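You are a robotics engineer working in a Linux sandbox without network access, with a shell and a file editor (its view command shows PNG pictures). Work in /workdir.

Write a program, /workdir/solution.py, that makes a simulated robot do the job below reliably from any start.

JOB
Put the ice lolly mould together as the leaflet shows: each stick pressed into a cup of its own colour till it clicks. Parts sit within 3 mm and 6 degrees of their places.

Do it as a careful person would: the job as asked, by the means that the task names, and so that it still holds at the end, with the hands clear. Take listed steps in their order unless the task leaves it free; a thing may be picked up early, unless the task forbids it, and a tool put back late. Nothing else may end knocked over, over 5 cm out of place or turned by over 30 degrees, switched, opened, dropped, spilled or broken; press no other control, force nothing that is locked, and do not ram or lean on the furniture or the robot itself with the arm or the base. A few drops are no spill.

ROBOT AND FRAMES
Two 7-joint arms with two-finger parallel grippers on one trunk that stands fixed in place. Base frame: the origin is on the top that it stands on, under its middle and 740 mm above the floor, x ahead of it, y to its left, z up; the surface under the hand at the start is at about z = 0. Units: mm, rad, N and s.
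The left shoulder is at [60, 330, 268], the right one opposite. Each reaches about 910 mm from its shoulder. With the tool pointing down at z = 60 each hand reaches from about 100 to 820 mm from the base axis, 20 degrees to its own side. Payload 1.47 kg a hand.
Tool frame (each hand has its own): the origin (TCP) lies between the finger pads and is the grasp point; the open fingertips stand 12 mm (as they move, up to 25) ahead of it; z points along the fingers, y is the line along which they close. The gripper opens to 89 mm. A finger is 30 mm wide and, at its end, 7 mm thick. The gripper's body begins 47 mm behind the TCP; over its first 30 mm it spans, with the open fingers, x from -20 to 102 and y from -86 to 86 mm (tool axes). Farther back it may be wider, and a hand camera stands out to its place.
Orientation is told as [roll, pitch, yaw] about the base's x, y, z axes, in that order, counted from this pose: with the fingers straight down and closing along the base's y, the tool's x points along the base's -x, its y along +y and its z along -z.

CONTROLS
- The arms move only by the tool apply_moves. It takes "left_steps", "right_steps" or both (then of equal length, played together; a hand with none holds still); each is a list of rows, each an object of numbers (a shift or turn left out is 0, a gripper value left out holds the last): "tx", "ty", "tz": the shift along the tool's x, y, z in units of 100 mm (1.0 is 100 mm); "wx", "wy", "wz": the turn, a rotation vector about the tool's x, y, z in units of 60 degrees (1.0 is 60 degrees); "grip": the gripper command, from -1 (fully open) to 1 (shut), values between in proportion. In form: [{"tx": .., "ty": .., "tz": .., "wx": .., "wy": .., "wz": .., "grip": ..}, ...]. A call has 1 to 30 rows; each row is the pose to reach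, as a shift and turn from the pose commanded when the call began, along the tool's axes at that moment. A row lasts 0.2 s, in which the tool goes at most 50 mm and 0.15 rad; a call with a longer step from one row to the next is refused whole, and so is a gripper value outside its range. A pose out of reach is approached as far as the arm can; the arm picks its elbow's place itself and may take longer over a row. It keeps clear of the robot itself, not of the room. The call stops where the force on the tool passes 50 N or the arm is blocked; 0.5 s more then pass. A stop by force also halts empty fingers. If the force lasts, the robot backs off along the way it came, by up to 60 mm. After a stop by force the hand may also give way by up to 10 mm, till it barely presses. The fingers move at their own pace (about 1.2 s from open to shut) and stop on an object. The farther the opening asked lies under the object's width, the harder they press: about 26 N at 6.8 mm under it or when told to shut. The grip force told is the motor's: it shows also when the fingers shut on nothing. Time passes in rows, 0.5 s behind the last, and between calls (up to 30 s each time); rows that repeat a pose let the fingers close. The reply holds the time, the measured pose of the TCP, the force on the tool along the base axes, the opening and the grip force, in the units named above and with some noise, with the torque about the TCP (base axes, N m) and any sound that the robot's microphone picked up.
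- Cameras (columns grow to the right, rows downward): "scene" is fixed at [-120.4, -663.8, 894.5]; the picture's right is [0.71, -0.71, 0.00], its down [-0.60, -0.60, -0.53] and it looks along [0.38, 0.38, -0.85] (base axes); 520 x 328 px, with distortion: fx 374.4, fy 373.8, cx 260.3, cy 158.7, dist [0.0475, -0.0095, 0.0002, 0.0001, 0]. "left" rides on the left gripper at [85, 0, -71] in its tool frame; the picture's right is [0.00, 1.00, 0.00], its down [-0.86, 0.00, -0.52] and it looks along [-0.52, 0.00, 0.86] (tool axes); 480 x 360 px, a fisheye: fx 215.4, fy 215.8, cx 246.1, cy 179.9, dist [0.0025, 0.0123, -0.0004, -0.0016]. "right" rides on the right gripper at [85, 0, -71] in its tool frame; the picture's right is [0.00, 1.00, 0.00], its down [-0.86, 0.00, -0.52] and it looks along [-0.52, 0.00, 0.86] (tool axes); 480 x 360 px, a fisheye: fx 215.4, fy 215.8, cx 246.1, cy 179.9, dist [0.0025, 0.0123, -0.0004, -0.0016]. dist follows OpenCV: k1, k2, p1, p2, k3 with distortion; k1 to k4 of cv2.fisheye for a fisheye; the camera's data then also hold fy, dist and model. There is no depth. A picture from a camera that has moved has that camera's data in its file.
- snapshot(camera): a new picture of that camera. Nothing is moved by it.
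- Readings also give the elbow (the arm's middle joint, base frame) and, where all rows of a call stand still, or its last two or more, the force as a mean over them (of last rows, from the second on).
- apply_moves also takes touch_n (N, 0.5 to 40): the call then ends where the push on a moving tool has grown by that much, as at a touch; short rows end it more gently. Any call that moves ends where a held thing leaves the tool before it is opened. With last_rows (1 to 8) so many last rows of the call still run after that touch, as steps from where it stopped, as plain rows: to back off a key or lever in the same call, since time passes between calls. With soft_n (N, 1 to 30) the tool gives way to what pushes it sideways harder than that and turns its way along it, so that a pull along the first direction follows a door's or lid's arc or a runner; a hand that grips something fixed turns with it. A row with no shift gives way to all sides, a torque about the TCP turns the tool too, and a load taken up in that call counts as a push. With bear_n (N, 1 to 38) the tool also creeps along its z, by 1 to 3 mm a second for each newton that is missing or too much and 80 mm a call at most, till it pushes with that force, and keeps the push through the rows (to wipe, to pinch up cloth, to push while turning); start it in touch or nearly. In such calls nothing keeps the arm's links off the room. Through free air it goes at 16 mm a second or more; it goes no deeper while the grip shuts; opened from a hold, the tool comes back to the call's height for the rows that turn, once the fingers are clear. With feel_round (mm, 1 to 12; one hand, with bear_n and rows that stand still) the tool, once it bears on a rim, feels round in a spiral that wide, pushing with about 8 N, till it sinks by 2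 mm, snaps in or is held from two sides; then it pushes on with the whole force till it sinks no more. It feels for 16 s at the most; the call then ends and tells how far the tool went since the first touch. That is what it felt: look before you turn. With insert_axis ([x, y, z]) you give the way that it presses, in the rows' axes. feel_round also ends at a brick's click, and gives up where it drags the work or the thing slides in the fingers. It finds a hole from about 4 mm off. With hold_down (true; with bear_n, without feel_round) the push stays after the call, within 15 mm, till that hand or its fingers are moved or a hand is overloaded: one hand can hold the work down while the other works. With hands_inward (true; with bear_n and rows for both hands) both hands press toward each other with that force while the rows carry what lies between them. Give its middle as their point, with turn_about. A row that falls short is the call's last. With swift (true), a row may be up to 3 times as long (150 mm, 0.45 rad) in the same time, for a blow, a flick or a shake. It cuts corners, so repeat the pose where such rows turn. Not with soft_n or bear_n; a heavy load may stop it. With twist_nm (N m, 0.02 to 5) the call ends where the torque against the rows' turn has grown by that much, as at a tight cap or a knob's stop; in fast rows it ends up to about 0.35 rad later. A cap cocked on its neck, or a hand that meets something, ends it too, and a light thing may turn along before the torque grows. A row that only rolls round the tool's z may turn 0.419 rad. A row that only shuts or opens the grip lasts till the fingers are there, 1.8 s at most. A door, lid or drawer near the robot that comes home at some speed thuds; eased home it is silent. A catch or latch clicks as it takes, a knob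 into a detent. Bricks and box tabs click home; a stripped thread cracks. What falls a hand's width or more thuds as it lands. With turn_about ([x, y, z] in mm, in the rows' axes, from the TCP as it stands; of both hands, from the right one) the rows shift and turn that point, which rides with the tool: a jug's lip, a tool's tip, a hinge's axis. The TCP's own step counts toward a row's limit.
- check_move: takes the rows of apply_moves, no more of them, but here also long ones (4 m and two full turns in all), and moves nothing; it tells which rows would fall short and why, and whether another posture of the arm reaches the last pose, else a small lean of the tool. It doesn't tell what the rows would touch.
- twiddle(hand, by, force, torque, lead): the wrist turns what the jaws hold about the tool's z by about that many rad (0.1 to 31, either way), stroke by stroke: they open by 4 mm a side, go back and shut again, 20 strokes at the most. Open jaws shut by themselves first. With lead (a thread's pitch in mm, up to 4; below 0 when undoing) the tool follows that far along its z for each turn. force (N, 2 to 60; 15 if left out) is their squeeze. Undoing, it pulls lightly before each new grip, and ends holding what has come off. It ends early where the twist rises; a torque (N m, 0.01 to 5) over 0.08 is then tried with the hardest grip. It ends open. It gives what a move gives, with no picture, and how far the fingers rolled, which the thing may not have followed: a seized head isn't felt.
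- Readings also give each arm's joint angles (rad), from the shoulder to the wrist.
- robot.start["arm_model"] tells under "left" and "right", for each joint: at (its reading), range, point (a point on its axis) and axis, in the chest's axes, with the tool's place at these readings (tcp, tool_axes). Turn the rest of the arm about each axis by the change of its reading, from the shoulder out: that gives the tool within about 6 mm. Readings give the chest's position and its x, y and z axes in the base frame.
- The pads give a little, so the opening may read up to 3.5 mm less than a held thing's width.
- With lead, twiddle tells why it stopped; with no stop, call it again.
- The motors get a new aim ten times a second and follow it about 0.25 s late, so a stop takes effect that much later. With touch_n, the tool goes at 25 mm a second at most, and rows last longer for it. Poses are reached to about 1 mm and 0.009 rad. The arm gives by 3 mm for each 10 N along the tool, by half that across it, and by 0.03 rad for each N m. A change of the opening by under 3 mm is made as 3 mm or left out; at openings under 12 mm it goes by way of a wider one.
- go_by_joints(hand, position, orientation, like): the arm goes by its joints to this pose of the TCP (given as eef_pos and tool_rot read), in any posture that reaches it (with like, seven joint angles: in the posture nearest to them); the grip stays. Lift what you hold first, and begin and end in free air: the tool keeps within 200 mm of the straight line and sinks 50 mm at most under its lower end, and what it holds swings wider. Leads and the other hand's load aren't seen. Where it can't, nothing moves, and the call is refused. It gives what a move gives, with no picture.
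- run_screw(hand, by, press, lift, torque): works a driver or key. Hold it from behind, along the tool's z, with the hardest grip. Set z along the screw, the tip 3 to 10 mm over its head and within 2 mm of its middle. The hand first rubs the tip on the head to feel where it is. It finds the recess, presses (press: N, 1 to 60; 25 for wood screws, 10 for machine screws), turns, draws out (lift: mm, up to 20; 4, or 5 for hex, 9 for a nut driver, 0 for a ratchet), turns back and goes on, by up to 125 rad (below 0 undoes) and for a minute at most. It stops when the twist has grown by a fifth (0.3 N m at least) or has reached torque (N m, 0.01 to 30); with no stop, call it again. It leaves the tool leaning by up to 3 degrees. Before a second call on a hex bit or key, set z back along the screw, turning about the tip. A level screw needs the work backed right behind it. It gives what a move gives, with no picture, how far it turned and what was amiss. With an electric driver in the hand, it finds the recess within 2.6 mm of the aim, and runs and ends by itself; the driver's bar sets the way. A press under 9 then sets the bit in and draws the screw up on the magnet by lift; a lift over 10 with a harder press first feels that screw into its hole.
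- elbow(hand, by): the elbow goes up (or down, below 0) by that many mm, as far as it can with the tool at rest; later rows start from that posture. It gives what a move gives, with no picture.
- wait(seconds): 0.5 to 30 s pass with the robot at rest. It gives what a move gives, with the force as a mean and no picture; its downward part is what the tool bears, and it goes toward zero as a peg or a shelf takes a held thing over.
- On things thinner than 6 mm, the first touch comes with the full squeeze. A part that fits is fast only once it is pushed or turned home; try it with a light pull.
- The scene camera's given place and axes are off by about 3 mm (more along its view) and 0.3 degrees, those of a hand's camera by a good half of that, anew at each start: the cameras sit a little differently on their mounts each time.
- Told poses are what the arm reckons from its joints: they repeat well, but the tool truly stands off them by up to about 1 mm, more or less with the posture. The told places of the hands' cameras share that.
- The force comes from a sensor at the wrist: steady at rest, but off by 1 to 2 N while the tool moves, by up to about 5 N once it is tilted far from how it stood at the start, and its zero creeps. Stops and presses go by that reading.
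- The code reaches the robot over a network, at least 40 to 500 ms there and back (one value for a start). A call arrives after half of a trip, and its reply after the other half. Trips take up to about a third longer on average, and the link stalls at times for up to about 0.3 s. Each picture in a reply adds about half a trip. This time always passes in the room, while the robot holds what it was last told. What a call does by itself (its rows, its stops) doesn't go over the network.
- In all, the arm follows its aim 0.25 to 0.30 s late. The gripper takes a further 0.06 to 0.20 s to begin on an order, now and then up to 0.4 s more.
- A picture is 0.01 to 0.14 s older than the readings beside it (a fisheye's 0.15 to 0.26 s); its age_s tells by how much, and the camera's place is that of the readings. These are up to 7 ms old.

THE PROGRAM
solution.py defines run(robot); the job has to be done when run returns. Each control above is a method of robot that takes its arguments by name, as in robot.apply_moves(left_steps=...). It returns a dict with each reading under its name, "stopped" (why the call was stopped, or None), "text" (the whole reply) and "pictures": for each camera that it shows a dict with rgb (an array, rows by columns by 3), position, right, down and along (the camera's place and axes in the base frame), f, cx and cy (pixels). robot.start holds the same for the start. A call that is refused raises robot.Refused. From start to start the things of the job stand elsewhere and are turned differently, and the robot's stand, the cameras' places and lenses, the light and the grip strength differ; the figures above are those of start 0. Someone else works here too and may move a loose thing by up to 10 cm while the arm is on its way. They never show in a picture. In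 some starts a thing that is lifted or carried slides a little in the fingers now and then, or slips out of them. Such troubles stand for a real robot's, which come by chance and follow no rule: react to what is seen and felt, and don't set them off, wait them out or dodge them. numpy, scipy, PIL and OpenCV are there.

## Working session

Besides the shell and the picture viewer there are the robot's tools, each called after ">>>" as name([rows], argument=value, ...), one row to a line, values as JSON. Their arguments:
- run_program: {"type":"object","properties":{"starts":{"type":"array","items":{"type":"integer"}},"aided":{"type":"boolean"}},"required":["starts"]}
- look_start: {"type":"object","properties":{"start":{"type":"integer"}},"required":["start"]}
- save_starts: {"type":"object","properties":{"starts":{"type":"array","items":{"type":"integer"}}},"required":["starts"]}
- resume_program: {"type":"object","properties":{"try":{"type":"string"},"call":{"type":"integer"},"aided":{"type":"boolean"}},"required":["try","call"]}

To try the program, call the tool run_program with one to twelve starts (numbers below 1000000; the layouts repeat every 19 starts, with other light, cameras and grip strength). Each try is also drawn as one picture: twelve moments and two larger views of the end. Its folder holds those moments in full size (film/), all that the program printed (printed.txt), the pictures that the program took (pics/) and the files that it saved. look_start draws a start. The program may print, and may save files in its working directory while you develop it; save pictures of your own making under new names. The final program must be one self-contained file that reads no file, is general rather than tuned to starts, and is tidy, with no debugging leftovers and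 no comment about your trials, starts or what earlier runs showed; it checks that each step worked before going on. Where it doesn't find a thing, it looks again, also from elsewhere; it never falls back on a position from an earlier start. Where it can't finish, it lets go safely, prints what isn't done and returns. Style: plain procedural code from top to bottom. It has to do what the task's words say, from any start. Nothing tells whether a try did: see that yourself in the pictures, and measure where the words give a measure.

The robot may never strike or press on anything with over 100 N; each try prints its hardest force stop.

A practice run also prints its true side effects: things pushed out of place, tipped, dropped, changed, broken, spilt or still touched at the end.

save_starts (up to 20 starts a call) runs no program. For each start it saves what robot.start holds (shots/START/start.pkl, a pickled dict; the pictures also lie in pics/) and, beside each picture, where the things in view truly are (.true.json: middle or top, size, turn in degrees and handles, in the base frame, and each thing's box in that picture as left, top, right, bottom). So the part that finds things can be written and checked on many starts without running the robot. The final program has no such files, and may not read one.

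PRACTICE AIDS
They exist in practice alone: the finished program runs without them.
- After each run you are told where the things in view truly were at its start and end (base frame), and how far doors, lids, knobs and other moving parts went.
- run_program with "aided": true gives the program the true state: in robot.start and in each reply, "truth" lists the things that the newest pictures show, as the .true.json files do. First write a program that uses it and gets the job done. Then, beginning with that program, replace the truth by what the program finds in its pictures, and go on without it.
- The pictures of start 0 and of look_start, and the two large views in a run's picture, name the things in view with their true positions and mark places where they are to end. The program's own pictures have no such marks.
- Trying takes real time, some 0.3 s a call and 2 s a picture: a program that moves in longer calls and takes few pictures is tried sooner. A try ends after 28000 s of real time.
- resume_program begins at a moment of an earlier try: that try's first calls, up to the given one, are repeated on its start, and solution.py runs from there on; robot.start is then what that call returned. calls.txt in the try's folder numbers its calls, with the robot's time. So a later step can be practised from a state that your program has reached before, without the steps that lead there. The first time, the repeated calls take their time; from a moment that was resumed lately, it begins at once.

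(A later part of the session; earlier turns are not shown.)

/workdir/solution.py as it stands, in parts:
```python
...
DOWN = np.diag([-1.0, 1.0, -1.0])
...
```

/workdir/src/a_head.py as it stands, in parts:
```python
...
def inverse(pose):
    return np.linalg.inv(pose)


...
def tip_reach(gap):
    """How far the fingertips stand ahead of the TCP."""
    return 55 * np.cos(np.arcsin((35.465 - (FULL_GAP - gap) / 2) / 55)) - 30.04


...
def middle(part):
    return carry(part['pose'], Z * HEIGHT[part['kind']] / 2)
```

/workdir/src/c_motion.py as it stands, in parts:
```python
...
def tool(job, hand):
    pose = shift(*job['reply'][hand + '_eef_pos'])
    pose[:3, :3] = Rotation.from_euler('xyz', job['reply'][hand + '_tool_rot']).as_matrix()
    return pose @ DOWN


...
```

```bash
        room[i] = min(room[i], pose[2, 3] + (halves * rise).min(1).sum(1).min())
    return room


def point_room(pose, boxes, points):
    local = carry(inverse(pose), points).T
    local[1] = np.abs(local[1])
    local = local[:, (local[1] < 120) & (np.abs(local[0] - 25) < 110) & (local[2] < 60)]
    return np.maximum(boxes[:, 0, :, None] - local, local - boxes[:, 1, :, None]).max(1).min(initial=30.0)


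# The ways to hold a part: closing axis, the place pinched, its width, how far the fingertips pass it, and a cost.
HOLDS = {
    'cup': ((Y, (0, 0, 65), 24, (5, 1), 0.0), (X, (0, 0, 65), 42, (5, 1), 1.0),
            (X, (0, 0, 31), 41, (8, 5), 0.5), (Y, (0, 0, 31), 23, (10, 5), 0.5)),
    'stick': ((Y, (0, 0, 72), 8, (11, 4), 0.0), (X, (0, 0, 72), 24.5, (10, 4), 2.0),
              (X, (0, 0, 21), 11, (9, 5), 0.7), (Y, (0, 0, 21), 3, (10, 5), 1.0),
              (X, (0, 0, 51.5), 48, (9, 4), 0.3), (Y, (0, 0, 51.5), 30, (12, 5), 0.3),
              (Z, (0, 7, 48.5), 9, (2,), 1.5), (Z, (0, -7, 48.5), 9, (2,), 1.5),
              (Z, (16, 0, 48.5), 9, (3,), 1.5), (Z, (-16, 0, 48.5), 9, (3,), 1.5)),
}


def list_grasps(kind):
    """All grasps of a part, as poses of the tool in the part's frame, in which the fingers meet only the place meant."""
    grasps = []
    for closing, place, width, depths, cost in HOLDS[kind]:
        for angle in range(0, 360, 15):
            ahead = turn(closing, np.radians(angle))[:3, :3] @ (Y if closing is Z else Z)
            if closing is Z and ahead @ unit(np.array(place) * (1, 1, 0)) > -0.99:
                continue
            for depth in depths:
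                for aside in (0, 6, -6):
                    pose = shift(*place)
                    pose[:3, :3] = np.array([np.cross(closing, ahead), closing, ahead]).T
                    pose = pose @ shift(aside, 0, depth - tip_reach(width))
                    for twin in (pose, pose @ turn(Z, np.pi)):
                        fingers = gripper_boxes(width + 1.5, width + 24)
                        if point_room(twin, fingers, SKIN[kind]) > 0.4:
                            grasps.append(dict(pose=twin, width=width,
                                               cost=cost + 0.4 * (depth != depths[0]) + 0.6 * (aside != 0)))
    return grasps


def room_for(grasp, part_pose, spare, points):
    """The gripper's clearance in a grasp when it opens by so much more than the part's width."""
    boxes = gripper_boxes(grasp['width'], grasp['width'] + spare)
    boxes[:, 0, 1] = -90
    return clearance([part_pose @ grasp['pose']], [boxes], points)[0]


def crowding(room):
    return np.inf if room < 1 else 3 * np.exp(-room / 3)


def seat_pose(job, kind, hole):
    return job['fixtures']['rack'] @ shift(*HOLES[hole], SEAT[kind])


def seated(job):
    return [dict(kind=kind, colour=job['plan'][hole], pose=seat_pose(job, kind, hole)) for kind, hole in job['done']]


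def ways_to_seat(job, hand, grasps, kind, hole):
    """For each grasp, the cost of seating the part so, and the half turn about its axis that goes with it."""
    seat = seat_pose(job, kind, hole)
    points = obstacles(job, seat[:3, 3])
    costs = np.full((len(grasps), 2), np.inf)
    flips = (np.eye(4), turn(Z, np.pi))
    for i, grasp in enumerate(grasps):
        lean = np.arccos(np.clip(-grasp['pose'][2, 2], -1, 1))
        if lean < 0.85:
            costs[i] = [crowding(room_for(grasp, seat @ flip, 12, points)) + 3 * lean for flip in flips]
    places = np.argwhere(np.isfinite(costs))
    if len(places):
        goals = np.array([seat @ flips[j] @ grasps[i]['pose'] for i, j in places])
        costs[np.isfinite(costs)] += np.maximum(strain(job, hand, goals), strain(job, hand, shift(z=130) @ goals))
    return costs, flips


def fit_together(giver, taker):
    """The clearance between two grippers that hold the same part."""
    points = np.vstack([lattice(low, high, 6 if i < 4 else 16)
                        for i, (low, high) in enumerate(gripper_boxes(giver['width'], giver['width'] + 12))])
    points = carry(giver['pose'], np.vstack([points, points * (1, -1, 1)]))
    return np.array([point_room(grasp['pose'], gripper_boxes(grasp['width'], grasp['width'] + 18), points) for grasp in taker])


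E
cat > d_job.py <<'E'
# ---------------------------------------------------------------- looking

def snap(job, hand):
    picture = job['robot'].snapshot(camera=hand)['pictures'][hand]
    return make_view(picture, tool(job, hand), gap(job, hand), job['mounts'][hand])


def look_from(job, hand, eye, yaw=None):
    """A view with the fingers down and the camera at a place, or None where the arm can't get there."""
    now = tool(job, hand)
    wish = now if yaw is None else turn(Z, yaw) @ DOWN
    goals = np.array([shift(*eye) @ turn(Z, a) @ DOWN @ shift(-85, 0, 71) for a in np.radians(np.arange(0, 360, 15))])
    room = clearance(goals, [gripper_boxes(0, FULL_GAP)] * len(goals), obstacles(job, np.array(eye)))
    costs = strain(job, hand, goals) + [(0.4 if yaw is None else 3) * angle_between(wish, goal) for goal in goals]
    costs[room < 25] = np.inf
    for i in np.argsort(costs)[:3]:
        if np.isfinite(costs[i]) and travel(job, hand, goals[i], opening=FULL_GAP):
            return snap(job, hand)
    return None


def hand_for(point):
    return 'left' if point[1] > -40 else 'right'


def look_round(job, hand, eyes, yaw=None):
    park(job, other(hand))
    views = [look_from(job, hand, eye, yaw) for eye in eyes]
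    return [view for view in views if view]


def area_round(point, reach):
    return (point[0] - reach, point[0] + reach), (point[1] - reach, point[1] + reach)


def follow_fixture(job, name, views):
    """Keeps the rack's or the stand's pose up to date. Tells whether the views show it."""
    edges, old = RACK_EDGES if name == 'rack' else STAND_EDGES, job['fixtures'].get(name)
    pose, support = (None, 0) if old is None else fit_fixture(old, edges, views, (4, 3, 2, 2))
    if support < 0.55:
        area = area_round(np.mean([view['eye'] for view in views], 0), 330) if old is None else area_round(old[:2, 3], 130)
        found, better = find_fixture(edges, views, area)
        if better > support + 0.05:
            pose, support = found, better
    if support < 0.35:
        return False
    job['fixtures'][name] = pose if old is None or pose[:3, 0] @ old[:3, 0] > 0 else pose @ turn(Z, np.pi)
    return True


def near_views(views, point, reach):
    return [view for view in views if np.linalg.norm((view['eye'] - point)[:2]) < reach]


def calibrate(job, hand):
    """Finds how a hand's camera sits from views of the rack with the hand turned different ways."""
    centre, views = job['fixtures']['rack'][:3, 3], []
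    bearing = np.arctan2(*(centre - job['arms'][hand]['shoulder'])[1::-1]) / 2
    for yaw in bearing + np.array([-1.4, 0, 1.4]):
        views += look_round(job, hand, [centre + (-45 * np.cos(yaw), -45 * np.sin(yaw), 250)], yaw)
    fits = [fit_fixture(job['fixtures']['rack'], RACK_EDGES, [view], (5, 3, 2))[1] for view in views]
    if len(views) < 2 or min(fits) < 0.3:
        return None
    mount, job['fixtures']['rack'] = fit_mount(job['fixtures']['rack'], views)
    job['mounts'][hand] = job['mounts'][hand] @ mount
    return mount


def survey(job, round_):
    """Looks over the whole work area, from other places in each round, and lists what is there."""
    x, y, z = ((0, 0, 0), (70, 60, 20), (-30, -60, 60), (110, -20, 60))[round_ % 4]
    eyes = dict(left=((185, 130), (145, -10), (225, -150)), right=((205, -300), (225, -450), (145, -580)))
    views = {hand: look_round(job, hand, [(a + x, b + y, 330 + z) for a, b in eyes[hand]], 0.0) for hand in HANDS}
    every = views['left'] + views['right']
    if not every:
        return
    if 'leaflet' not in job['fixtures']:
        pose, plan, score = read_leaflet(every)
        if score > 0.3:
            job['fixtures']['leaflet'], job['printed'] = pose, plan
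    follow_fixture(job, 'stand', views['right'] or every)
    if not follow_fixture(job, 'rack', every):
        return
    for hand in ('right', 'left'):
        mount = None if hand in job['calibrated'] else calibrate(job, hand)
        if mount is not None:
            job['calibrated'].add(hand)
            views[hand] = [remount(view, mount) for view in views[hand]]
    if job['plan'] is None and job['printed']:
        rack = job['fixtures']['rack']
        job['fixtures']['rack'] = rack if rack[0, 1] > 0 else rack @ turn(Z, np.pi)
        job['plan'] = job['printed']
    job['loose'], job['unsure'] = find_parts(views['left'] + views['right'], job['fixtures'], seated(job), ((20, 540), (-760, 360)))
    sort_out(job)


def seat_error(job, part, hole):
    """How far a part is from a seat: sideways, upward, and in angle."""
    off = inverse(seat_pose(job, part['kind'], hole)) @ part['pose']
    angle = min(angle_between(off, flip) for flip in (np.eye(4), turn(Z, np.pi)))
    return np.linalg.norm(carry(off, 55 * Z)[:2]), off[2, 3], angle


def sort_out(job):
    """Counts a loose cup that sits in a place of its colour as done."""
    for hole in range(len(HOLES)):
        for part in job['loose']:
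            if job['plan'] and part['kind'] == 'cup' and part['colour'] == job['plan'][hole] and ('cup', hole) not in job['done']:
                aside, up, angle = seat_error(job, part, hole)
                if aside < 4 and abs(up) < 5 and angle < 0.12:
                    job['done'].append(('cup', hole))
                    job['loose'] = [one for one in job['loose'] if one is not part]


def look_closely(job, hand, point):
    """Looks at a spot from two sides and renews all that is known round it. Gives the views."""
    along = job['fixtures']['stand'][:3, 0] if 'stand' in job['fixtures'] else Y
    along = along if along @ (tool(job, hand)[:3, 3] - point) > 0 else -along
    views = look_round(job, hand, [np.r_[point[:2], 250] + side * 55 * along for side in (1, -1)])
    if len(views) < 2:
        toward = unit((job['arms'][hand]['shoulder'] - point) * (1, 1, 0))
        views += look_round(job, hand, [np.r_[point[:2], 290] + side * 70 * toward for side in (1, -1)])
    if not views:
        return views
    for name in ('rack', 'stand'):
        if name in job['fixtures'] and near_views(views, job['fixtures'][name][:3, 3], 170):
            follow_fixture(job, name, views)
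    kept = []
    for part in job['loose']:
        distance = np.linalg.norm((middle(part) - point)[:2])
        if distance > 150:
            kept.append(part)
        elif distance > 30:
            again = judge_part(fit_part(part, views, job['fixtures'], (3, 2), (3,) * 6), views, job['fixtures'])
            if again['score'] > -150:
                kept.append(part if again['support'] < part['support'] else again)
    found, unsure = find_parts(views, job['fixtures'], seated(job) + kept, area_round(point, 140))
    job['loose'] = kept + found
    job['unsure'] = [spot for spot in job['unsure'] if np.linalg.norm((spot[1] - point)[:2]) > 50]
    sort_out(job)
    return views


def see_held(job, views):
    """Measures how the part sits in the fingers. Tells whether it is still there."""
    held = job['held']
    now, grasp = tool(job, held['hand']), held['grasp']
    closing = np.abs(grasp['pose'][:3, 1])
    stiffness = np.r_[0.3 + 10 * closing, 0.05 + 3 * (1 - closing)] / len(views) ** 3
    pinch = now @ shift(z=15)
    fits = []
    for slide, swing in ((0, 0), (8, 0), (16, 0), (0, 0.25), (0, -0.25), (8, 0.5), (8, -0.5)):
        pose = shift(z=-slide) @ pinch @ turn(Y, swing) @ inverse(pinch) @ now @ inverse(grasp['pose'])
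        part = fit_part(dict(held['part'], pose=pose), views, {}, (6, 4, 3, 2), stiffness)
        fits.append(judge_part(part, views, {}))
        if fits[0]['support'] > 0.7:
            break
    best = max(fits, key=lambda fit: fit['edges'] * (1.15 if fit is fits[0] else 1))
    pinched = gap(job, held['hand']) > 2
    if best['support'] > 0.4 and best['edges'] > 15:
        held['grasp'] = dict(grasp, pose=inverse(best['pose']) @ now)
    elif not pinched:
        job['held'] = None
    return job['held'] is not None


# ---------------------------------------------------------------- choosing

def seat_costs(job, kind, hole):
    """For each hand and each grasp, the cost of seating a part so."""
    return {hand: ways_to_seat(job, hand, job['grasps'][kind], kind, hole)[0].min(1) for hand in HANDS}


def ways_on(job, kind, grasp, taker_costs):
    """The cheapest grasps with which the other hand can take a part over, each with its cost."""
    grasps = job['grasps'][kind]
    costs = taker_costs + [one['cost'] for one in grasps]
    order = np.argsort(costs)[:min(40, np.isfinite(costs).sum())]
    room = fit_together(grasp, [grasps[i] for i in order])
    ways = [(costs[i] + crowding(space - 1), grasps[i]) for i, space in zip(order, room) if space > 2]
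    return sorted(ways, key=lambda way: way[0])


def ways_to_pick(job, part, seats):
    """Ways to pick a part up that lead on to its seat, cheapest first."""
    grasps = job['grasps'][part['kind']]
    points = obstacles(job, middle(part), part)
    free = []
    for i, grasp in enumerate(grasps):
        lean = np.arccos(np.clip(-(part['pose'] @ grasp['pose'])[2, 2], -1, 1))
        if lean < 0.85:
            cost, spare = min((crowding(room_for(grasp, part['pose'], spare, points)) + extra, spare)
                              for spare, extra in ((22, 0), (14, 0.5), (9, 1.5)))
            if np.isfinite(cost):
                free.append((cost + grasp['cost'] + 2 * lean, i, spare))
    free = sorted(free)[:90]
    ways = []
    for hand in HANDS if free else ():
        goals = np.array([part['pose'] @ grasps[i]['pose'] for _, i, _ in free])
        costs = np.array([cost for cost, _, _ in free]) + strain(job, hand, goals)
        for rank, j in enumerate(np.argsort(costs)[:np.isfinite(costs).sum()]):
            _, i, spare = free[j]
            onward = seats[hand][i]
            if onward > 6 and rank < 14:
                passes = ways_on(job, part['kind'], grasps[i], seats[other(hand)])
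                onward = min(onward, 6 + passes[0][0] if passes else np.inf, 16 + seats[hand].min())
            if np.isfinite(onward):
                ways.append(dict(cost=costs[j] + onward, hand=hand, grasp=grasps[i], spare=spare, part=part))
    return sorted(ways, key=lambda way: way['cost'])


def ways_to_meet(job, takers):
    """Poses in the air at which the held part can change hands, cheapest first."""
    giver, grasp = job['held']['hand'], job['held']['grasp']
    across = -Y if giver == 'left' else Y
    things = [middle(part) for part in job['loose']] + [job['fixtures']['rack'][:3, 3]]
    ways = []
    for cost, taken in takers:
        a, b = grasp['pose'], taken['pose']
        down, side = unit(a[:3, 2] + b[:3, 2]), unit(a[:3, 2] - b[:3, 2])
        level = np.eye(4)
        level[:3, :3] = np.array([-Z, across, np.cross(-Z, across)]).T @ np.array([down, side, np.cross(down, side)])
        level = level @ shift(*(a[:3, 3] + b[:3, 3]) / -2)
        for place in ((220, 20, 235), (300, 60, 235), (240, -80, 235)):
            beneath = 2 * ramp(min(np.linalg.norm((thing - place)[:2]) for thing in things), 160, 40)
            for yaw in (-0.6, 0, 0.6):
                for roll in (-0.35, 0, 0.35):
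                    ways.append(dict(cost=cost + beneath + 0.3 * abs(yaw) + abs(roll), grasp=taken,
                                     pose=shift(*place) @ turn(Z, yaw) @ turn(X, roll) @ level))
    giving = strain(job, giver, np.array([way['pose'] @ grasp['pose'] for way in ways]))
    taking = strain(job, other(giver), np.array([way['pose'] @ way['grasp']['pose'] for way in ways]))
    ways = [dict(way, cost=way['cost'] + extra) for way, extra in zip(ways, giving + taking) if np.isfinite(extra)]
    ways.sort(key=lambda way: way['cost'])
    return [way for way in ways[:12] if min(room_for(one, way['pose'], 30, obstacles(job, way['pose'][:3, 3]))
                                            for one in (grasp, way['grasp'])) > 20]


# ---------------------------------------------------------------- handling

def close_on(job, hand, goal, grasp, spare):
    """Feels its way to a grasp and shuts the fingers. Backs out and tells so if that fails."""
    back = goal @ shift(z=-70)
    move(job, hand, [goal @ shift(z=-45)])
    move(job, hand, [goal], step=5, touch_n=5)
    short = (inverse(tool(job, hand)) @ goal)[2, 3]
    if job['reply']['stopped'] and short < 5:
        move(job, hand, [tool(job, hand) @ shift(z=-0.7)])
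    if short < 5:
        set_gap(job, hand, 0)
        if grasp['width'] - 7.5 < gap(job, hand) < grasp['width'] + 5:
            return True
        set_gap(job, hand, grasp['width'] + spare)
    move(job, hand, [back], step=20)
    return False


def pick_up(job, way, views):
    hand, part, grasp = way['hand'], way['part'], way['grasp']
    park(job, other(hand))
    goal = part['pose'] @ grasp['pose']
    if not travel(job, hand, goal @ shift(z=-75), [goal, shift(z=90) @ goal], grasp['width'] + way['spare']):
        return 'out of reach'
    if abs(gap(job, hand) - grasp['width'] - way['spare']) > 3.5:
        set_gap(job, hand, grasp['width'] + way['spare'])
    view = snap(job, hand)
    seen = fit_part(part, views + [view], job['fixtures'], (3, 2, 2))
    check = judge_part(seen, [view], job['fixtures'])
    if check['score'] < -100 or check['support'] < 0.3:
        return 'moved'
    if not close_on(job, hand, seen['pose'] @ grasp['pose'], grasp, way['spare']):
        return 'missed'
    job['loose'] = [one for one in job['loose'] if one is not part]
    start = tool(job, hand)
    job['held'] = dict(hand=hand, part=part, grasp=grasp)
    move(job, hand, [shift(z=55) @ start], step=12)
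    move(job, hand, [raised(tool(job, hand), start[2, 3] + 90)], step=30)
    return 'held' if see_held(job, [snap(job, hand)]) else 'dropped'


def hand_over(job, takers):
    """Passes the held part to the other hand in the air."""
    giver = job['held']['hand']
    taker = other(giver)
    for way in ways_to_meet(job, takers)[:4]:
        grasp = way['grasp']
        park(job, taker)
        given, goal = way['pose'] @ job['held']['grasp']['pose'], way['pose'] @ grasp['pose']
        if not travel(job, giver, given, [given @ shift(z=-90)]):
            if not see_held(job, [snap(job, giver)]):
                return False
            continue
        if not travel(job, taker, goal @ shift(z=-150), [goal], grasp['width'] + 22):
            continue
        move(job, taker, [goal @ shift(z=-60)], opening=grasp['width'] + 22)
        if not see_held(job, [snap(job, giver), snap(job, taker)]):
            move(job, taker, [goal @ shift(z=-150)])
            return False
        held = job['held']
        goal = tool(job, giver) @ inverse(held['grasp']['pose']) @ grasp['pose']
        room = fit_together(held['grasp'], [grasp])[0]
        if room < 0 or not in_reach(job, taker, [goal @ shift(z=-45), goal]) or not close_on(job, taker, goal, grasp, 22):
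            move(job, taker, [tool(job, taker) @ shift(z=-90)])
            return False
        set_gap(job, giver, held['grasp']['width'] + 12)
        job['held'] = dict(held, hand=taker, grasp=grasp)
        move(job, giver, [tool(job, giver) @ shift(z=-90)], step=20)
        park(job, giver)
        return see_held(job, [snap(job, taker)])
    park(job, taker)
    return False


def let_go(job):
    hand, grasp = job['held']['hand'], job['held']['grasp']
    set_gap(job, hand, grasp['width'] + 13)
    job['held'] = None
    move(job, hand, [shift(z=45) @ tool(job, hand)], step=15)
    move(job, hand, [shift(z=35) @ tool(job, hand)], opening=FULL_GAP)


def press_in(job, kind, goal):
    """Lowers the held part into its seat. Tells whether it got there."""
    hand = job['held']['hand']
    if move(job, hand, [shift(z=11) @ goal], step=5, touch_n=6):
        now = tool(job, hand)
        if kind == 'cup':
            move(job, hand, [shift(z=-3) @ goal], step=3, touch_n=4)
            return tool(job, hand)[2, 3] - goal[2, 3] < 3.5
        for force in (16, 28):
            move(job, hand, [shift(z=-4 - force / 4) @ goal], step=2.5, touch_n=force)
            if 'heard' in job['reply']:
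                return True
    return False


def seat_held(job, hole, flip):
    """Carries the held part over its seat, measures both and puts it in."""
    hand, kind = job['held']['hand'], job['held']['part']['kind']
    hover = shift(z=70 if kind == 'cup' else 62)
    park(job, other(hand))
    for attempt in range(4):
        goal = seat_pose(job, kind, hole) @ flip @ job['held']['grasp']['pose']
        if np.linalg.norm((hover @ goal - tool(job, hand))[:3, 3]) > 15:
            if not travel(job, hand, hover @ goal, [goal]):
                see_held(job, [snap(job, hand)])
                return 'out of reach'
        view = snap(job, hand)
        if not see_held(job, [view]):
            return 'dropped'
        if not follow_fixture(job, 'rack', [view]):
            return 'rack lost'
        goal = seat_pose(job, kind, hole) @ flip @ job['held']['grasp']['pose']
        if np.linalg.norm((hover @ goal - tool(job, hand))[:3, 3]) > 15 or angle_between(goal, tool(job, hand)) > 0.2:
            return 'moved'
        move(job, hand, [hover @ goal])
        if press_in(job, kind, goal):
            let_go(job)
            return 'seated'
        move(job, hand, [raised(tool(job, hand), (hover @ goal)[2, 3])], step=15)
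    return 'stuck'


def put_down(job):
    """Lays the held part on a free spot of the table."""
    held = job['held']
    hand = held['hand']
    park(job, other(hand))
    spots = [np.array([x, y, 0.0]) for x in range(160, 381, 40) for y in range(-640, 241, 40)]
    free = [min(130, np.linalg.norm((obstacles(job, spot) - spot)[:, :2], axis=1).min(initial=130)) for spot in spots]
    spots = [spots[i] for i in np.argsort([abs(np.linalg.norm(spot - job['arms'][hand]['shoulder']) - 450) / 10 - room
                                           for spot, room in zip(spots, free)])]
    for spot in spots[:4]:
        for yaw in (0, 1.5, -1.5):
            goal = shift(*spot) @ turn(Z, yaw) @ DOWN
            lowest = carry(goal @ inverse(held['grasp']['pose']), SKIN[held['part']['kind']])[:, 2].min()
            goal = shift(z=max(-lowest - 2, tip_reach(0))) @ goal
            if travel(job, hand, shift(z=70) @ goal, [goal]):
                move(job, hand, [goal], step=5, touch_n=4)
                let_go(job)
                return spot
    return None


def deliver(job, hole):
    """Brings the held part to its seat, by way of the other hand if need be. Tells whether it is in."""
    kind = job['held']['part']['kind']
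    barred = set()
    for attempt in range(7):
        if not job['held']:
            return False
        hand, grasp = job['held']['hand'], job['held']['grasp']
        costs, flips = ways_to_seat(job, hand, [grasp], kind, hole)
        costs = [np.inf if (hand, i) in barred else cost for i, cost in enumerate(costs[0])]
        best = int(np.argmin(costs))
        if np.isfinite(costs[best]):
            outcome = seat_held(job, hole, flips[best])
            if outcome == 'seated':
                return True
            if outcome == 'out of reach':
                barred.add((hand, best))
            if outcome in ('stuck', 'rack lost'):
                break
            continue
        seats = seat_costs(job, kind, hole)
        takers = ways_on(job, kind, grasp, seats[other(hand)])
        if not takers:
            leans = [abs(one['pose'][2, 2]) for one in job['grasps'][kind]]
            takers = ways_on(job, kind, grasp, np.where(np.array(leans) < 0.3, leans, np.inf))
            takers = [way for way in takers if ways_on(job, kind, way[1], seats[hand])]
        if not takers:
            break
        hand_over(job, takers[:4])
    if job['held']:
        put_down(job)
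    return False


def candidates(job, kind, colour):
    return [part for part in job['loose'] if part['kind'] == kind and part['colour'] == colour]


def best_ways(job, parts, seats):
    return sorted((way for part in parts for way in ways_to_pick(job, part, seats)), key=lambda way: way['cost'])


def fill(job, kind, hole):
    """Fetches a part for a hole and seats it. Gives what came of it."""
    colour = job['plan'][hole]
    for spot in [spot for one, spot in job['unsure'] if one == colour and not candidates(job, kind, colour)][:3]:
        look_closely(job, hand_for(spot), spot)
    if not candidates(job, kind, colour):
        return 'not found'
    seats = seat_costs(job, kind, hole)
    ways = best_ways(job, candidates(job, kind, colour), seats)
    spot = middle(ways[0]['part'] if ways else candidates(job, kind, colour)[0])
    views = look_closely(job, ways[0]['hand'] if ways else hand_for(spot), spot)
    parts = [part for part in candidates(job, kind, colour) if np.linalg.norm((middle(part) - spot)[:2]) < 60]
    if not parts:
        return 'moved'
    outcome = 'blocked'
    for way in best_ways(job, parts, seats)[:5]:
        outcome = pick_up(job, way, views)
        if outcome != 'out of reach':
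            break
    if outcome != 'held':
        return outcome
    if not deliver(job, hole):
        return 'dropped'
    job['done'].append((kind, hole))
    return 'seated'


def run(robot):
    chest = np.array(robot.start['chest position'])
    arms = {hand: dict(model, chest=chest, shoulder=chest + model['point'][0]) for hand, model in robot.start['arm_model'].items()}
    columns = [(*arm['shoulder'][:2], 66, 340) for arm in arms.values()] + [(*chest[:2], 60, 200)]
    trunk = np.array([(x + radius * np.cos(a), y + radius * np.sin(a), z) for x, y, radius, top in columns
                      for a in np.arange(0, 6.28, 0.1) for z in range(0, top, 7)])
    job = dict(robot=robot, reply=robot.start, arms=arms, trunk=trunk, mounts={hand: np.eye(4) for hand in HANDS},
               calibrated=set(), fixtures={}, printed=None, plan=None, loose=[], unsure=[], done=[], held=None,
               grasps={kind: list_grasps(kind) for kind in PIECES})
    rounds = 0
    while rounds < 4 and job['plan'] is None:
        survey(job, rounds)
        rounds += 1
    todo = [(kind, hole) for kind in PIECES for hole in range(len(HOLES))]
    setbacks = dict.fromkeys(todo, 0)
    while job['plan']:
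        ready = [(kind, hole) for kind, hole in todo if (kind, hole) not in job['done'] and setbacks[kind, hole] < 6
                 and (kind == 'cup' or ('cup', hole) in job['done'])]
        if not ready or job['held']:
            break
        kind, hole = min(ready, key=lambda task: (todo.index(task) // 3 + setbacks[task] // 3, setbacks[task]))
        outcome = fill(job, kind, hole)
        if outcome != 'seated':
            setbacks[kind, hole] += 1
        if outcome in ('not found', 'dropped'):
            survey(job, rounds)
            rounds += 1
    for hand in HANDS:
        park(job, hand)
    missing = [task for task in todo if task not in job['done']]
    print('Not done:', missing) if missing else print('The mould is put together.')
E
python - <<'E'
s=open('b_vision.py').read()
s=s.replace('''"""All parts that the views show within an area, but for the known ones."""''','''"""All parts that the views show within an area, but for the known ones, and the coloured spots left unexplained."""''')
s=s.replace("parts, tried = [], np.zeros","parts, unsure, tried = [], [], np.zeros")
s=s.replace('''            tried[..., colour] |= np.linalg.norm(grid[:, :, 0] - spot, axis=-1) < 30
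    return parts
''','''            unsure.append((colour, spot))
            tried[..., colour] |= np.linalg.norm(grid[:, :, 0] - spot, axis=-1) < 30
    return parts, unsure
''')
open('b_vision.py','w').write(s)
E
cd ../dev; sed -i "s#exec(open.*#exec(''.join(open(f).read() for f in sorted(glob.glob('/workdir/src/[a-d]_*.py'))))#" lib.py; sed -i 's/parts=find_parts(\(.*\))$/parts=find_parts(\1)[0]/' t4.py
cat > t10.py <<'E'
from lib import *
class R: pass
def mkjob(s):
    st=pickle.load(open(f'/workdir/shots/{s}/start.pkl','rb')); chest=np.array(st['chest position'])
    arms = {hand: dict(model, chest=chest, shoulder=chest + model['point'][0]) for hand, model in st['arm_model'].items()}
    columns = [(*arm['shoulder'][:2], 66, 340) for arm in arms.values()] + [(*chest[:2], 60, 200)]
    trunk = np.array([(x + radius * np.cos(a), y + radius * np.sin(a), z) for x, y, radius, top in columns for a in np.arange(0, 6.28, 0.1) for z in range(0, top, 7)])
    fix,parts=pickle.load(open(f'/tmp/sv{s}.pkl','rb'))
    return dict(reply=st,arms=arms,trunk=trunk,fixtures=fix,plan=[1,0,2,2,0,1],loose=parts,done=[],held=None,grasps=G)
t0=time.time(); G={k:list_grasps(k) for k in PIECES}; print({k:len(v) for k,v in G.items()},time.time()-t0,{k:len(v) for k,v in SKIN.items()})
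def gs(g,P=None):
    a=g['pose']; return f"w{g['width']} z{a[:3,2].round(2)} p{(a[:3,3]+tip_reach(g['width'])*a[:3,2]).round()}"
if __name__=='__main__':
  for s in [int(a) for a in sys.argv[1:]]:
    job=mkjob(s); print('== start',s)
    for kind in PIECES:
        for hole in range(6):
            t0=time.time(); seats=seat_costs(job,kind,hole); t1=time.time()
            ways=best_ways(job,candidates(job,kind,job['plan'][hole]),seats); t2=time.time()
            txt=f"{kind} {hole} seat L {seats['left'].min():.1f} R {seats['right'].min():.1f} t {t1-t0:.1f} {t2-t1:.1f}"
            if ways:
                w=ways[0]; p=w['part']; job['loose']=[q for q in job['loose'] if q is not p]
                txt+=f" {middle(p).round()} tilt {np.degrees(np.arccos(p['pose'][2,2])):.0f} cost {w['cost']:.1f} {w['hand']} {gs(w['grasp'])} spare {w['spare']}"
            else: txt+=' NO WAY'+str([middle(p).round() for p in candidates(job,kind,job['plan'][hole])])
            print(txt); job['done'].append((kind,hole))
E
python t10.py 2 5
```

```text
{'cup': 404, 'stick': 1208} 0.9408011436462402 {'cup': 988, 'stick': 556}
== start 2
cup 0 seat L 0.1 R 0.9 t 1.9 1.0 [338. -13.  46.] tilt 1 cost 0.3 left w24 z[ 0.  0. -1.] p[ 0.  0. 60.] spare 22
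cup 1 seat L 0.1 R 0.4 t 2.1 1.0 [243.  45.  46.] tilt 1 cost 0.4 left w24 z[ 0.  0. -1.] p[ 0.  0. 60.] spare 22
cup 2 seat L 0.1 R 0.2 t 2.2 1.0 [218. -25.  46.] tilt 1 cost 0.3 left w24 z[ 0.  0. -1.] p[ 0.  0. 60.] spare 22
cup 3 seat L 0.1 R 1.5 t 2.1 0.5 [351. 117.  47.] tilt 1 cost 0.3 left w24 z[ 0.  0. -1.] p[ 0.  0. 60.] spare 22
cup 4 seat L 0.1 R 0.6 t 2.3 0.7 [400.  79.  15.] tilt 84 cost 7.9 right w41 z[ 0. -1.  0.] p[ 0. -5. 31.] spare 22
cup 5 seat L 0.1 R 0.2 t 2.3 0.5 [256. 111.  46.] tilt 1 cost 0.4 right w24 z[ 0.  0. -1.] p[ 0.  0. 60.] spare 22
stick 0 seat L 0.0 R 0.7 t 3.8 1.3 [ 374. -373.   22.] tilt 116 cost 7.4 right w11 z[ 0.   -0.87  0.5 ] p[ 0. -8. 26.] spare 22
stick 1 seat L 0.0 R 0.3 t 4.3 1.3 [ 185. -436.   17.] tilt 112 cost 9.9 right w11 z[ 0.   -0.97  0.26] p[ 0. -9. 23.] spare 22
stick 2 seat L 0.0 R 0.1 t 3.9 1.6 [ 341. -443.   54.] tilt 5 cost 0.5 right w8 z[ 0.  0. -1.] p[ 0.  0. 61.] spare 22
stick 3 seat L 0.0 R 1.1 t 3.7 0.9 [ 242. -455.   54.] tilt 2 cost 2.7 right w8 z[ 0.26  0.   -0.97] p[ 1.  0. 68.] spare 22
stick 4 seat L 0.0 R 0.4 t 4.5 0.5 NO WAY[array([ 282., -542.,   26.])]
stick 5 seat L 0.0 R 0.1 t 4.2 0.6 [ 177. -509.   18.] tilt 112 cost 8.0 right w11 z[ 0.   -0.71  0.71] p[ 0. -6. 27.] spare 22
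== start 5
cup 0 seat L 0.1 R 0.2 t 2.0 1.1 [226. 116.  45.] tilt 1 cost 0.4 right w24 z[ 0.  0. -1.] p[ 0.  0. 60.] spare 22
cup 1 seat L 0.1 R 0.5 t 2.2 1.2 [305.   8.  45.] tilt 0 cost 0.3 left w24 z[ 0.  0. -1.] p[ 0.  0. 60.] spare 22
cup 2 seat L 0.1 R 1.1 t 2.2 0.9 [221. -25.  45.] tilt 1 cost 0.3 left w24 z[ 0.  0. -1.] p[ 0.  0. 60.] spare 22
cup 3 seat L 0.1 R 0.1 t 2.2 0.5 [321. 117.  45.] tilt 0 cost 0.3 right w24 z[ 0.  0. -1.] p[ 0.  0. 60.] spare 22
cup 4 seat L 0.1 R 0.3 t 2.3 0.6 [387. -60.  37.] tilt 0 cost 0.6 left w24 z[ 0.  0. -1.] p[ 0.  0. 60.] spare 22
cup 5 seat L 0.1 R 0.5 t 2.3 0.5 [327. -59.  44.] tilt 1 cost 0.3 left w24 z[ 0.  0. -1.] p[ 0.  0. 60.] spare 22
stick 0 seat L 0.1 R 0.1 t 3.9 1.2 [ 209. -588.   17.] tilt 110 cost 7.5 right w11 z[ 0.   -0.87  0.5 ] p[ 0. -8. 26.] spare 22
stick 1 seat L 0.0 R 0.4 t 4.3 1.6 [ 341. -519.   53.] tilt 7 cost 0.8 right w8 z[ 0.  0. -1.] p[ 0.  0. 61.] spare 22
stick 2 seat L 0.0 R 0.8 t 4.0 1.9 [ 241. -455.   55.] tilt 2 cost 2.1 right w8 z[ 0.  0. -1.] p[ 0.  0. 61.] spare 22
stick 3 seat L 0.0 R 0.1 t 4.0 0.8 [ 283. -443.   26.] tilt 113 cost 12.6 right w11 z[ 0. -1.  0.] p[ 0. -5. 27.] spare 9
stick 4 seat L 0.0 R 0.2 t 4.6 0.8 [ 220. -398.   53.] tilt 8 cost 3.2 right w8 z[-0.26  0.   -0.97] p[-1.  0. 68.] spare 22
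stick 5 seat L 0.0 R 0.4 t 4.3 0.7 [ 373. -402.   22.] tilt 107 cost 7.5 right w11 z[ 0.   -0.97  0.26] p[ 0. -9. 23.] spare 22
```

```bash
cd /workdir; cat > dev/wrap.py <<'E'


# ======== development logging only ========
import pickle as _pk, time as _tm, traceback as _tb
_L = dict(f=None, depth=0, truth=None, snaps=[], job=None, states=[], calls=0)
def _log(*a):
    job = _L['job']
    _L['f'].write(f"{job['reply']['time'] if job else 0:6.1f} c{_L['calls']:<4d}" + '  ' * _L['depth'] + ' '.join(str(x) for x in a) + '\n'); _L['f'].flush()
def _v(v, n=1): return np.round(np.asarray(v, float), n).tolist()
def _p(part):
    pose = part['pose']; c = middle(part); tilt = np.degrees(np.arccos(np.clip(pose[2, 2], -1, 1))); yaw = np.degrees(np.arctan2(pose[1, 0], pose[0, 0]))
    s = f"{COLOURS[part['colour']][:2]}-{part['kind']}{_v(c, 0)} t{tilt:.0f} y{yaw:.0f} sup{part.get('support', 0):.2f} sc{part.get('score', 0):.0f}"
    ts = [t for t in _L['truth'] or [] if t['name'] == f"{COLOURS[part['colour']]} lolly {part['kind']}"]
    if ts:
        t = min(ts, key=lambda t: np.linalg.norm(c - t['centre']))
        s += f" ERR{_v(c - t['centre'])} dt{tilt - t['tilt']:.0f} dy{(yaw - t['yaw'] + 90) % 180 - 90:.0f}"
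    return s
def _g(g): a = g['pose']; return f"w{g['width']} z{_v(a[:3, 2], 2)} tip{_v(a[:3, 3] + tip_reach(g['width']) * a[:3, 2])}"
def _fx(job, name):
    if name not in job['fixtures']: return 'none'
    p = job['fixtures'][name]; yaw = np.degrees(np.arctan2(p[1, 0], p[0, 0])); s = f"{_v(p[:2, 3])} y{yaw:.1f}"
    ts = [t for t in _L['truth'] or [] if t['name'] == {'rack': 'lolly rack', 'stand': 'lolly stick board'}.get(name)]
    return s + (f" ERR{_v(p[:2, 3] - ts[0]['centre'][:2])} {(yaw - ts[0]['yaw'] + 90) % 180 - 90:.1f}" if ts else '')
def _wrap(name, before=None, after=None):
    f = globals().get(name)
    if f is None: return
    def g(*a, **k):
        _L['job'] = a[0]
        if before: _log(name, before(*a, **k)); _L['depth'] += 1
        r = f(*a, **k)
        if before: _L['depth'] -= 1
        t = after(r, *a, **k) if after else None
        if t is not None: _log(name, '->', t)
        return r
    globals()[name] = g
def _state(job):
    import copy
    _L['states'].append(dict(calls=_L['calls'], snaps=len(_L['snaps']), job=copy.deepcopy({k: v for k, v in job.items() if k not in ('robot', 'grasps', 'trunk', 'reply')}), reply={k: v for k, v in job['reply'].items() if k not in ('pictures', 'text', 'truth')}))
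    return f"S{len(_L['states']) - 1}"
def _held(job):
    h = job['held']
    if not h: return 'NOTHING HELD'
    return h['hand'] + ' ' + _p(dict(h['part'], pose=tool(job, h['hand']) @ inverse(h['grasp']['pose']), support=_L.get('sup', 0), score=_L.get('edges', 0))) + ' ' + _g(h['grasp']) + f" gap {gap(job, h['hand'])} P{len(_L['snaps']) - 1}"
_judge = judge_part
def judge_part(part, views, fixtures):
    r = _judge(part, views, fixtures)
    if not fixtures and r['edges'] > _L.get('edges', 0): _L['sup'], _L['edges'] = r['support'], r['edges']
    return r
_wrap('fill', lambda job, kind, hole: f"{kind} {hole} {COLOURS[job['plan'][hole]]} {_state(job)}", lambda r, *a: str(r).upper() if r != 'seated' else r)
_wrap('survey', lambda job, r: r, lambda r, job, _: f"rack {_fx(job, 'rack')} stand {_fx(job, 'stand')} leaflet {_fx(job, 'leaflet')} plan {job['plan']} loose {len(job['loose'])} unsure {[(c, _v(s[:2], 0)) for c, s in job['unsure']]} mounts {[_v(m[:3, 3]) for m in job['mounts'].values()]}")
_wrap('look_closely', None, lambda r, job, hand, p: f"{hand} {_v(p, 0)} views {len(r)} P{len(_L['snaps']) - 1} loose {len(job['loose'])} " + ' | '.join(_p(q) for q in job['loose'] if np.linalg.norm((middle(q) - p)[:2]) < 45) + ' ' + _state(job))
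_wrap('pick_up', lambda job, way, views: f"{way['hand']} cost {way['cost']:.1f} {_g(way['grasp'])} spare {way['spare']}", lambda r, *a: None if r == 'held' else r.upper())
_wrap('close_on', None, lambda r, job, hand, goal, grasp, spare: f"{r} gap {gap(job, hand)} off {_v((inverse(goal) @ tool(job, hand))[:3, 3])}")
_see = see_held
def see_held(job, views):
    _L['sup'] = _L['edges'] = 0
    if job['held']: _state(job)
    r = _see(job, views); _log('see_held ->', _held(job), f"S{len(_L['states']) - 1}"); return r
_wrap('hand_over', lambda job, takers: _g(takers[0][1]) + ' ' + _state(job), lambda r, *a: None if r else 'FAILED')
_wrap('seat_held', None, lambda r, *a: None if r == 'seated' else r.upper())
_wrap('press_in', None, lambda r, job, kind, goal: f"{r} off {_v(tool(job, job['held']['hand'])[:3, 3] - goal[:3, 3])} F {job['reply'][job['held']['hand'] + '_ft_force']} rack {_fx(job, 'rack')}")
_wrap('travel', None, lambda r, job, hand, goal, *a, **k: None if r else f"FAILED {hand} {_v(goal[:3, 3], 0)} z{_v(goal[:3, 2], 2)}")
_wrap('follow_fixture', None, lambda r, job, name, views: None if r else f"LOST {name}")
_wrap('put_down', lambda job: 'PUT DOWN', lambda r, job: r)
class _Robot:
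    def __init__(self, robot): self.r = robot; self.start = robot.start; self.Refused = robot.Refused
    def __getattr__(self, name):
        def call(**k):
            _L['calls'] += 1
            try: r = getattr(self.r, name)(**k)
            except self.r.Refused as e:
                _log('REFUSED', name, str(e)[:200]); raise
            if name == 'snapshot':
                job = _L['job']; h = k['camera']; _L['truth'] = r.get('truth')
                if h != 'scene':
                    pic = dict(r['pictures'][h]); pic['rgb'] = cv2.imencode('.png', pic['rgb'])[1]
                    _L['snaps'].append(dict(pic=pic, hand=h, tool=tool(job, h), gap=gap(job, h), truth=r.get('truth'), calls=_L['calls']))
            elif name == 'check_move':
                if 'every row is in reach' not in r: _log('check:', r['text'][:230].replace('\n', ' '))
            else:
                hs = [h for h in HANDS if h + '_steps' in k or k.get('hand') == h]
                if name == 'go_by_joints': _log('go_by_joints', hs, _v(k['position'], 0), 'like', _v(k.get('like', [])), 'q', _v(r[hs[0] + '_joint angles']))
                if r.get('stopped') or 'heard' in r: _log('stop:' if r.get('stopped') else 'sound:', str(r.get('stopped'))[:70], r.get('heard', ''), [(r[h + '_eef_pos'], r[h + '_ft_force']) for h in hs])
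            return r
        return call
_run = run
def run(robot):
    _L['f'] = open('log.txt', 'w'); t0 = _tm.process_time()
    try: _run(_Robot(robot))
    except Exception: _log(_tb.format_exc()); print('EXCEPTION')
    _log('END cpu %.0f' % (_tm.process_time() - t0), 'done', len(_L['job']['done']))
    _pk.dump(dict(snaps=_L['snaps'], states=_L['states']), open('rec.pkl', 'wb'))
E
cat > mk.sh <<'E'
#!/bin/bash
cd /workdir
if [ "$1" = final ]; then cat src/[a-d]_*.py > solution.py; else cat src/[a-d]_*.py dev/wrap.py > solution.py; fi
python -c "import ast;ast.parse(open('solution.py').read())" && wc -l solution.py
E
chmod +x mk.sh; ./mk.sh
```

```text
1371 solution.py
```

>>> run_program(starts=[1,2], aided=true)

```text
start 1: the program ran to its end; ended at 984 s after 691 calls; force stops 0; side effects: none; picture: runs/008_start1/film.png
truly, at the start (base frame, mm): lolly rack middle [266.0, -192.0, 30.0], turned -18.0 degrees; purple lolly cup middle [240.0, -1.0, 46.0], turned -66.0 degrees; orange lolly cup middle [318.0, 40.0, 46.0], turned -93.0 degrees; green lolly cup middle [233.0, 66.0, 46.0], turned -5.0 degrees; green lolly cup middle [313.0, -31.0, 46.0], turned -93.0 degrees; orange lolly cup middle [386.0, -44.0, 38.0], turned -40.0 degrees; purple lolly cup middle [322.0, 112.0, 46.0], turned -93.0 degrees; purple lolly stick middle [328.0, -459.0, 55.0], turned -95.0 degrees; orange lolly stick middle [255.0, -380.0, 55.0], turned -95.0 degrees; green lolly stick middle [243.0, -523.0, 55.0], turned -95.0 degrees; green lolly stick middle [335.0, -387.0, 55.0], turned -95.0 degrees; orange lolly stick middle [377.0, -553.0, 18.0], turned 111.0 degrees; purple lolly stick middle [249.0, -452.0, 55.0], turned -95.0 degrees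; lolly stick board middle [289.0, -455.0, 28.0], turned -95.0 degrees; lolly cup board middle [278.0, 43.0, 4.0], turned -93.0 degrees; lolly mould leaflet middle [539.0, -153.0, 133.0], turned -92.0 degrees
truly, at the end (base frame, mm): lolly rack middle [259.0, -190.0, 30.0], turned -18.0 degrees; purple lolly cup middle [329.0, -179.0, 46.0], turned -17.0 degrees; orange lolly cup middle [250.0, -220.0, 46.0], turned -18.0 degrees; green lolly cup middle [309.0, -240.0, 46.0], turned -18.0 degrees; green lolly cup middle [211.0, -142.0, 46.0], turned -18.0 degrees; orange lolly cup middle [270.0, -161.0, 46.0], turned -18.0 degrees; purple lolly cup middle [191.0, -202.0, 46.0], turned -18.0 degrees; purple lolly stick middle [328.0, -179.0, 76.0], turned 162.0 degrees; orange lolly stick middle [269.0, -161.0, 77.0], turned -17.0 degrees; green lolly stick middle [242.0, -524.0, 55.0], turned -95.0 degrees; green lolly stick middle [334.0, -387.0, 55.0], turned -95.0 degrees; orange lolly stick middle [250.0, -221.0, 76.0], turned 162.0 degrees; purple lolly stick middle [248.0, -452.0, 55.0], turned -95.0 degrees; lolly stick board middle [288.0, -455.0, 28.0], turned -95.0 degrees; blue school t-shirt middle [495.0, 223.0, 28.0], its own corners (two of the hem, then the upper outer ends) [[421.0, 220.0, 1.0], [493.0, 227.0, 1.0], [549.0, 126.0, 1.0], [445.0, 301.0, 1.0]], the middle of its top edge [584.0, 202.0, 5.0], 21% lying open
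Not done: [('stick', 0), ('stick', 3), ('stick', 5)]

start 2: the program ran to its end; ended at 927 s after 563 calls; force stops 0; side effects: none; picture: runs/008_start2/film.png
truly, at the start (base frame, mm): lolly rack middle [292.0, -184.0, 30.0], turned 9.0 degrees; purple lolly cup middle [218.0, -24.0, 46.0], turned -10.0 degrees; orange lolly cup middle [401.0, 80.0, 14.0], turned 99.0 degrees; green lolly cup middle [256.0, 112.0, 46.0], turned 28.0 degrees; green lolly cup middle [337.0, -13.0, 46.0], turned 77.0 degrees; orange lolly cup middle [242.0, 45.0, 46.0], turned -90.0 degrees; purple lolly cup middle [351.0, 118.0, 46.0], turned 73.0 degrees; purple lolly stick middle [341.0, -442.0, 54.0], turned -179.0 degrees; orange lolly stick middle [185.0, -436.0, 18.0], turned -93.0 degrees; green lolly stick middle [177.0, -509.0, 18.0], turned 164.0 degrees; green lolly stick middle [374.0, -372.0, 22.0], turned 3.0 degrees; orange lolly stick middle [282.0, -542.0, 26.0], turned 153.0 degrees; purple lolly stick middle [242.0, -455.0, 55.0], turned -90.0 degrees; lolly cup board middle [282.0, 45.0, 4.0], turned -90.0 degrees; lolly mould leaflet middle [546.0, -163.0, 133.0], turned -88.0 degrees
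truly, at the end (base frame, mm): lolly rack middle [288.0, -190.0, 30.0], turned 7.0 degrees; purple lolly cup middle [231.0, -229.0, 46.0], turned 6.0 degrees; orange lolly cup middle [285.0, -158.0, 46.0], turned 7.0 degrees; green lolly cup middle [223.0, -166.0, 46.0], turned -173.0 degrees; green lolly cup middle [353.0, -215.0, 46.0], turned -173.0 degrees; orange lolly cup middle [292.0, -222.0, 46.0], turned 6.0 degrees; purple lolly cup middle [347.0, -151.0, 46.0], turned -174.0 degrees; purple lolly stick middle [231.0, -229.0, 76.0], turned -174.0 degrees; orange lolly stick middle [292.0, -222.0, 76.0], turned -174.0 degrees; green lolly stick middle [353.0, -215.0, 75.0], turned 7.0 degrees; green lolly stick middle [223.0, -166.0, 76.0], turned -174.0 degrees; orange lolly stick middle [281.0, -542.0, 26.0], turned 153.0 degrees; purple lolly stick middle [347.0, -151.0, 76.0], turned -174.0 degrees; lolly stick board middle [281.0, -455.0, 28.0], turned -90.0 degrees; blue school t-shirt middle [500.0, 224.0, 32.0], its own corners (two of the hem, then the upper outer ends) [[421.0, 219.0, 1.0], [493.0, 228.0, 1.0], [549.0, 126.0, 1.0], [445.0, 301.0, 1.0]], the middle of its top edge [584.0, 202.0, 5.0], 20% lying open
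truly, parts that move: dial turns from 0 (shut) to 355 (open) degrees: 0 at the start, 0 to 0 on the way, 0 at the end
Not done: [('stick', 4)]
```

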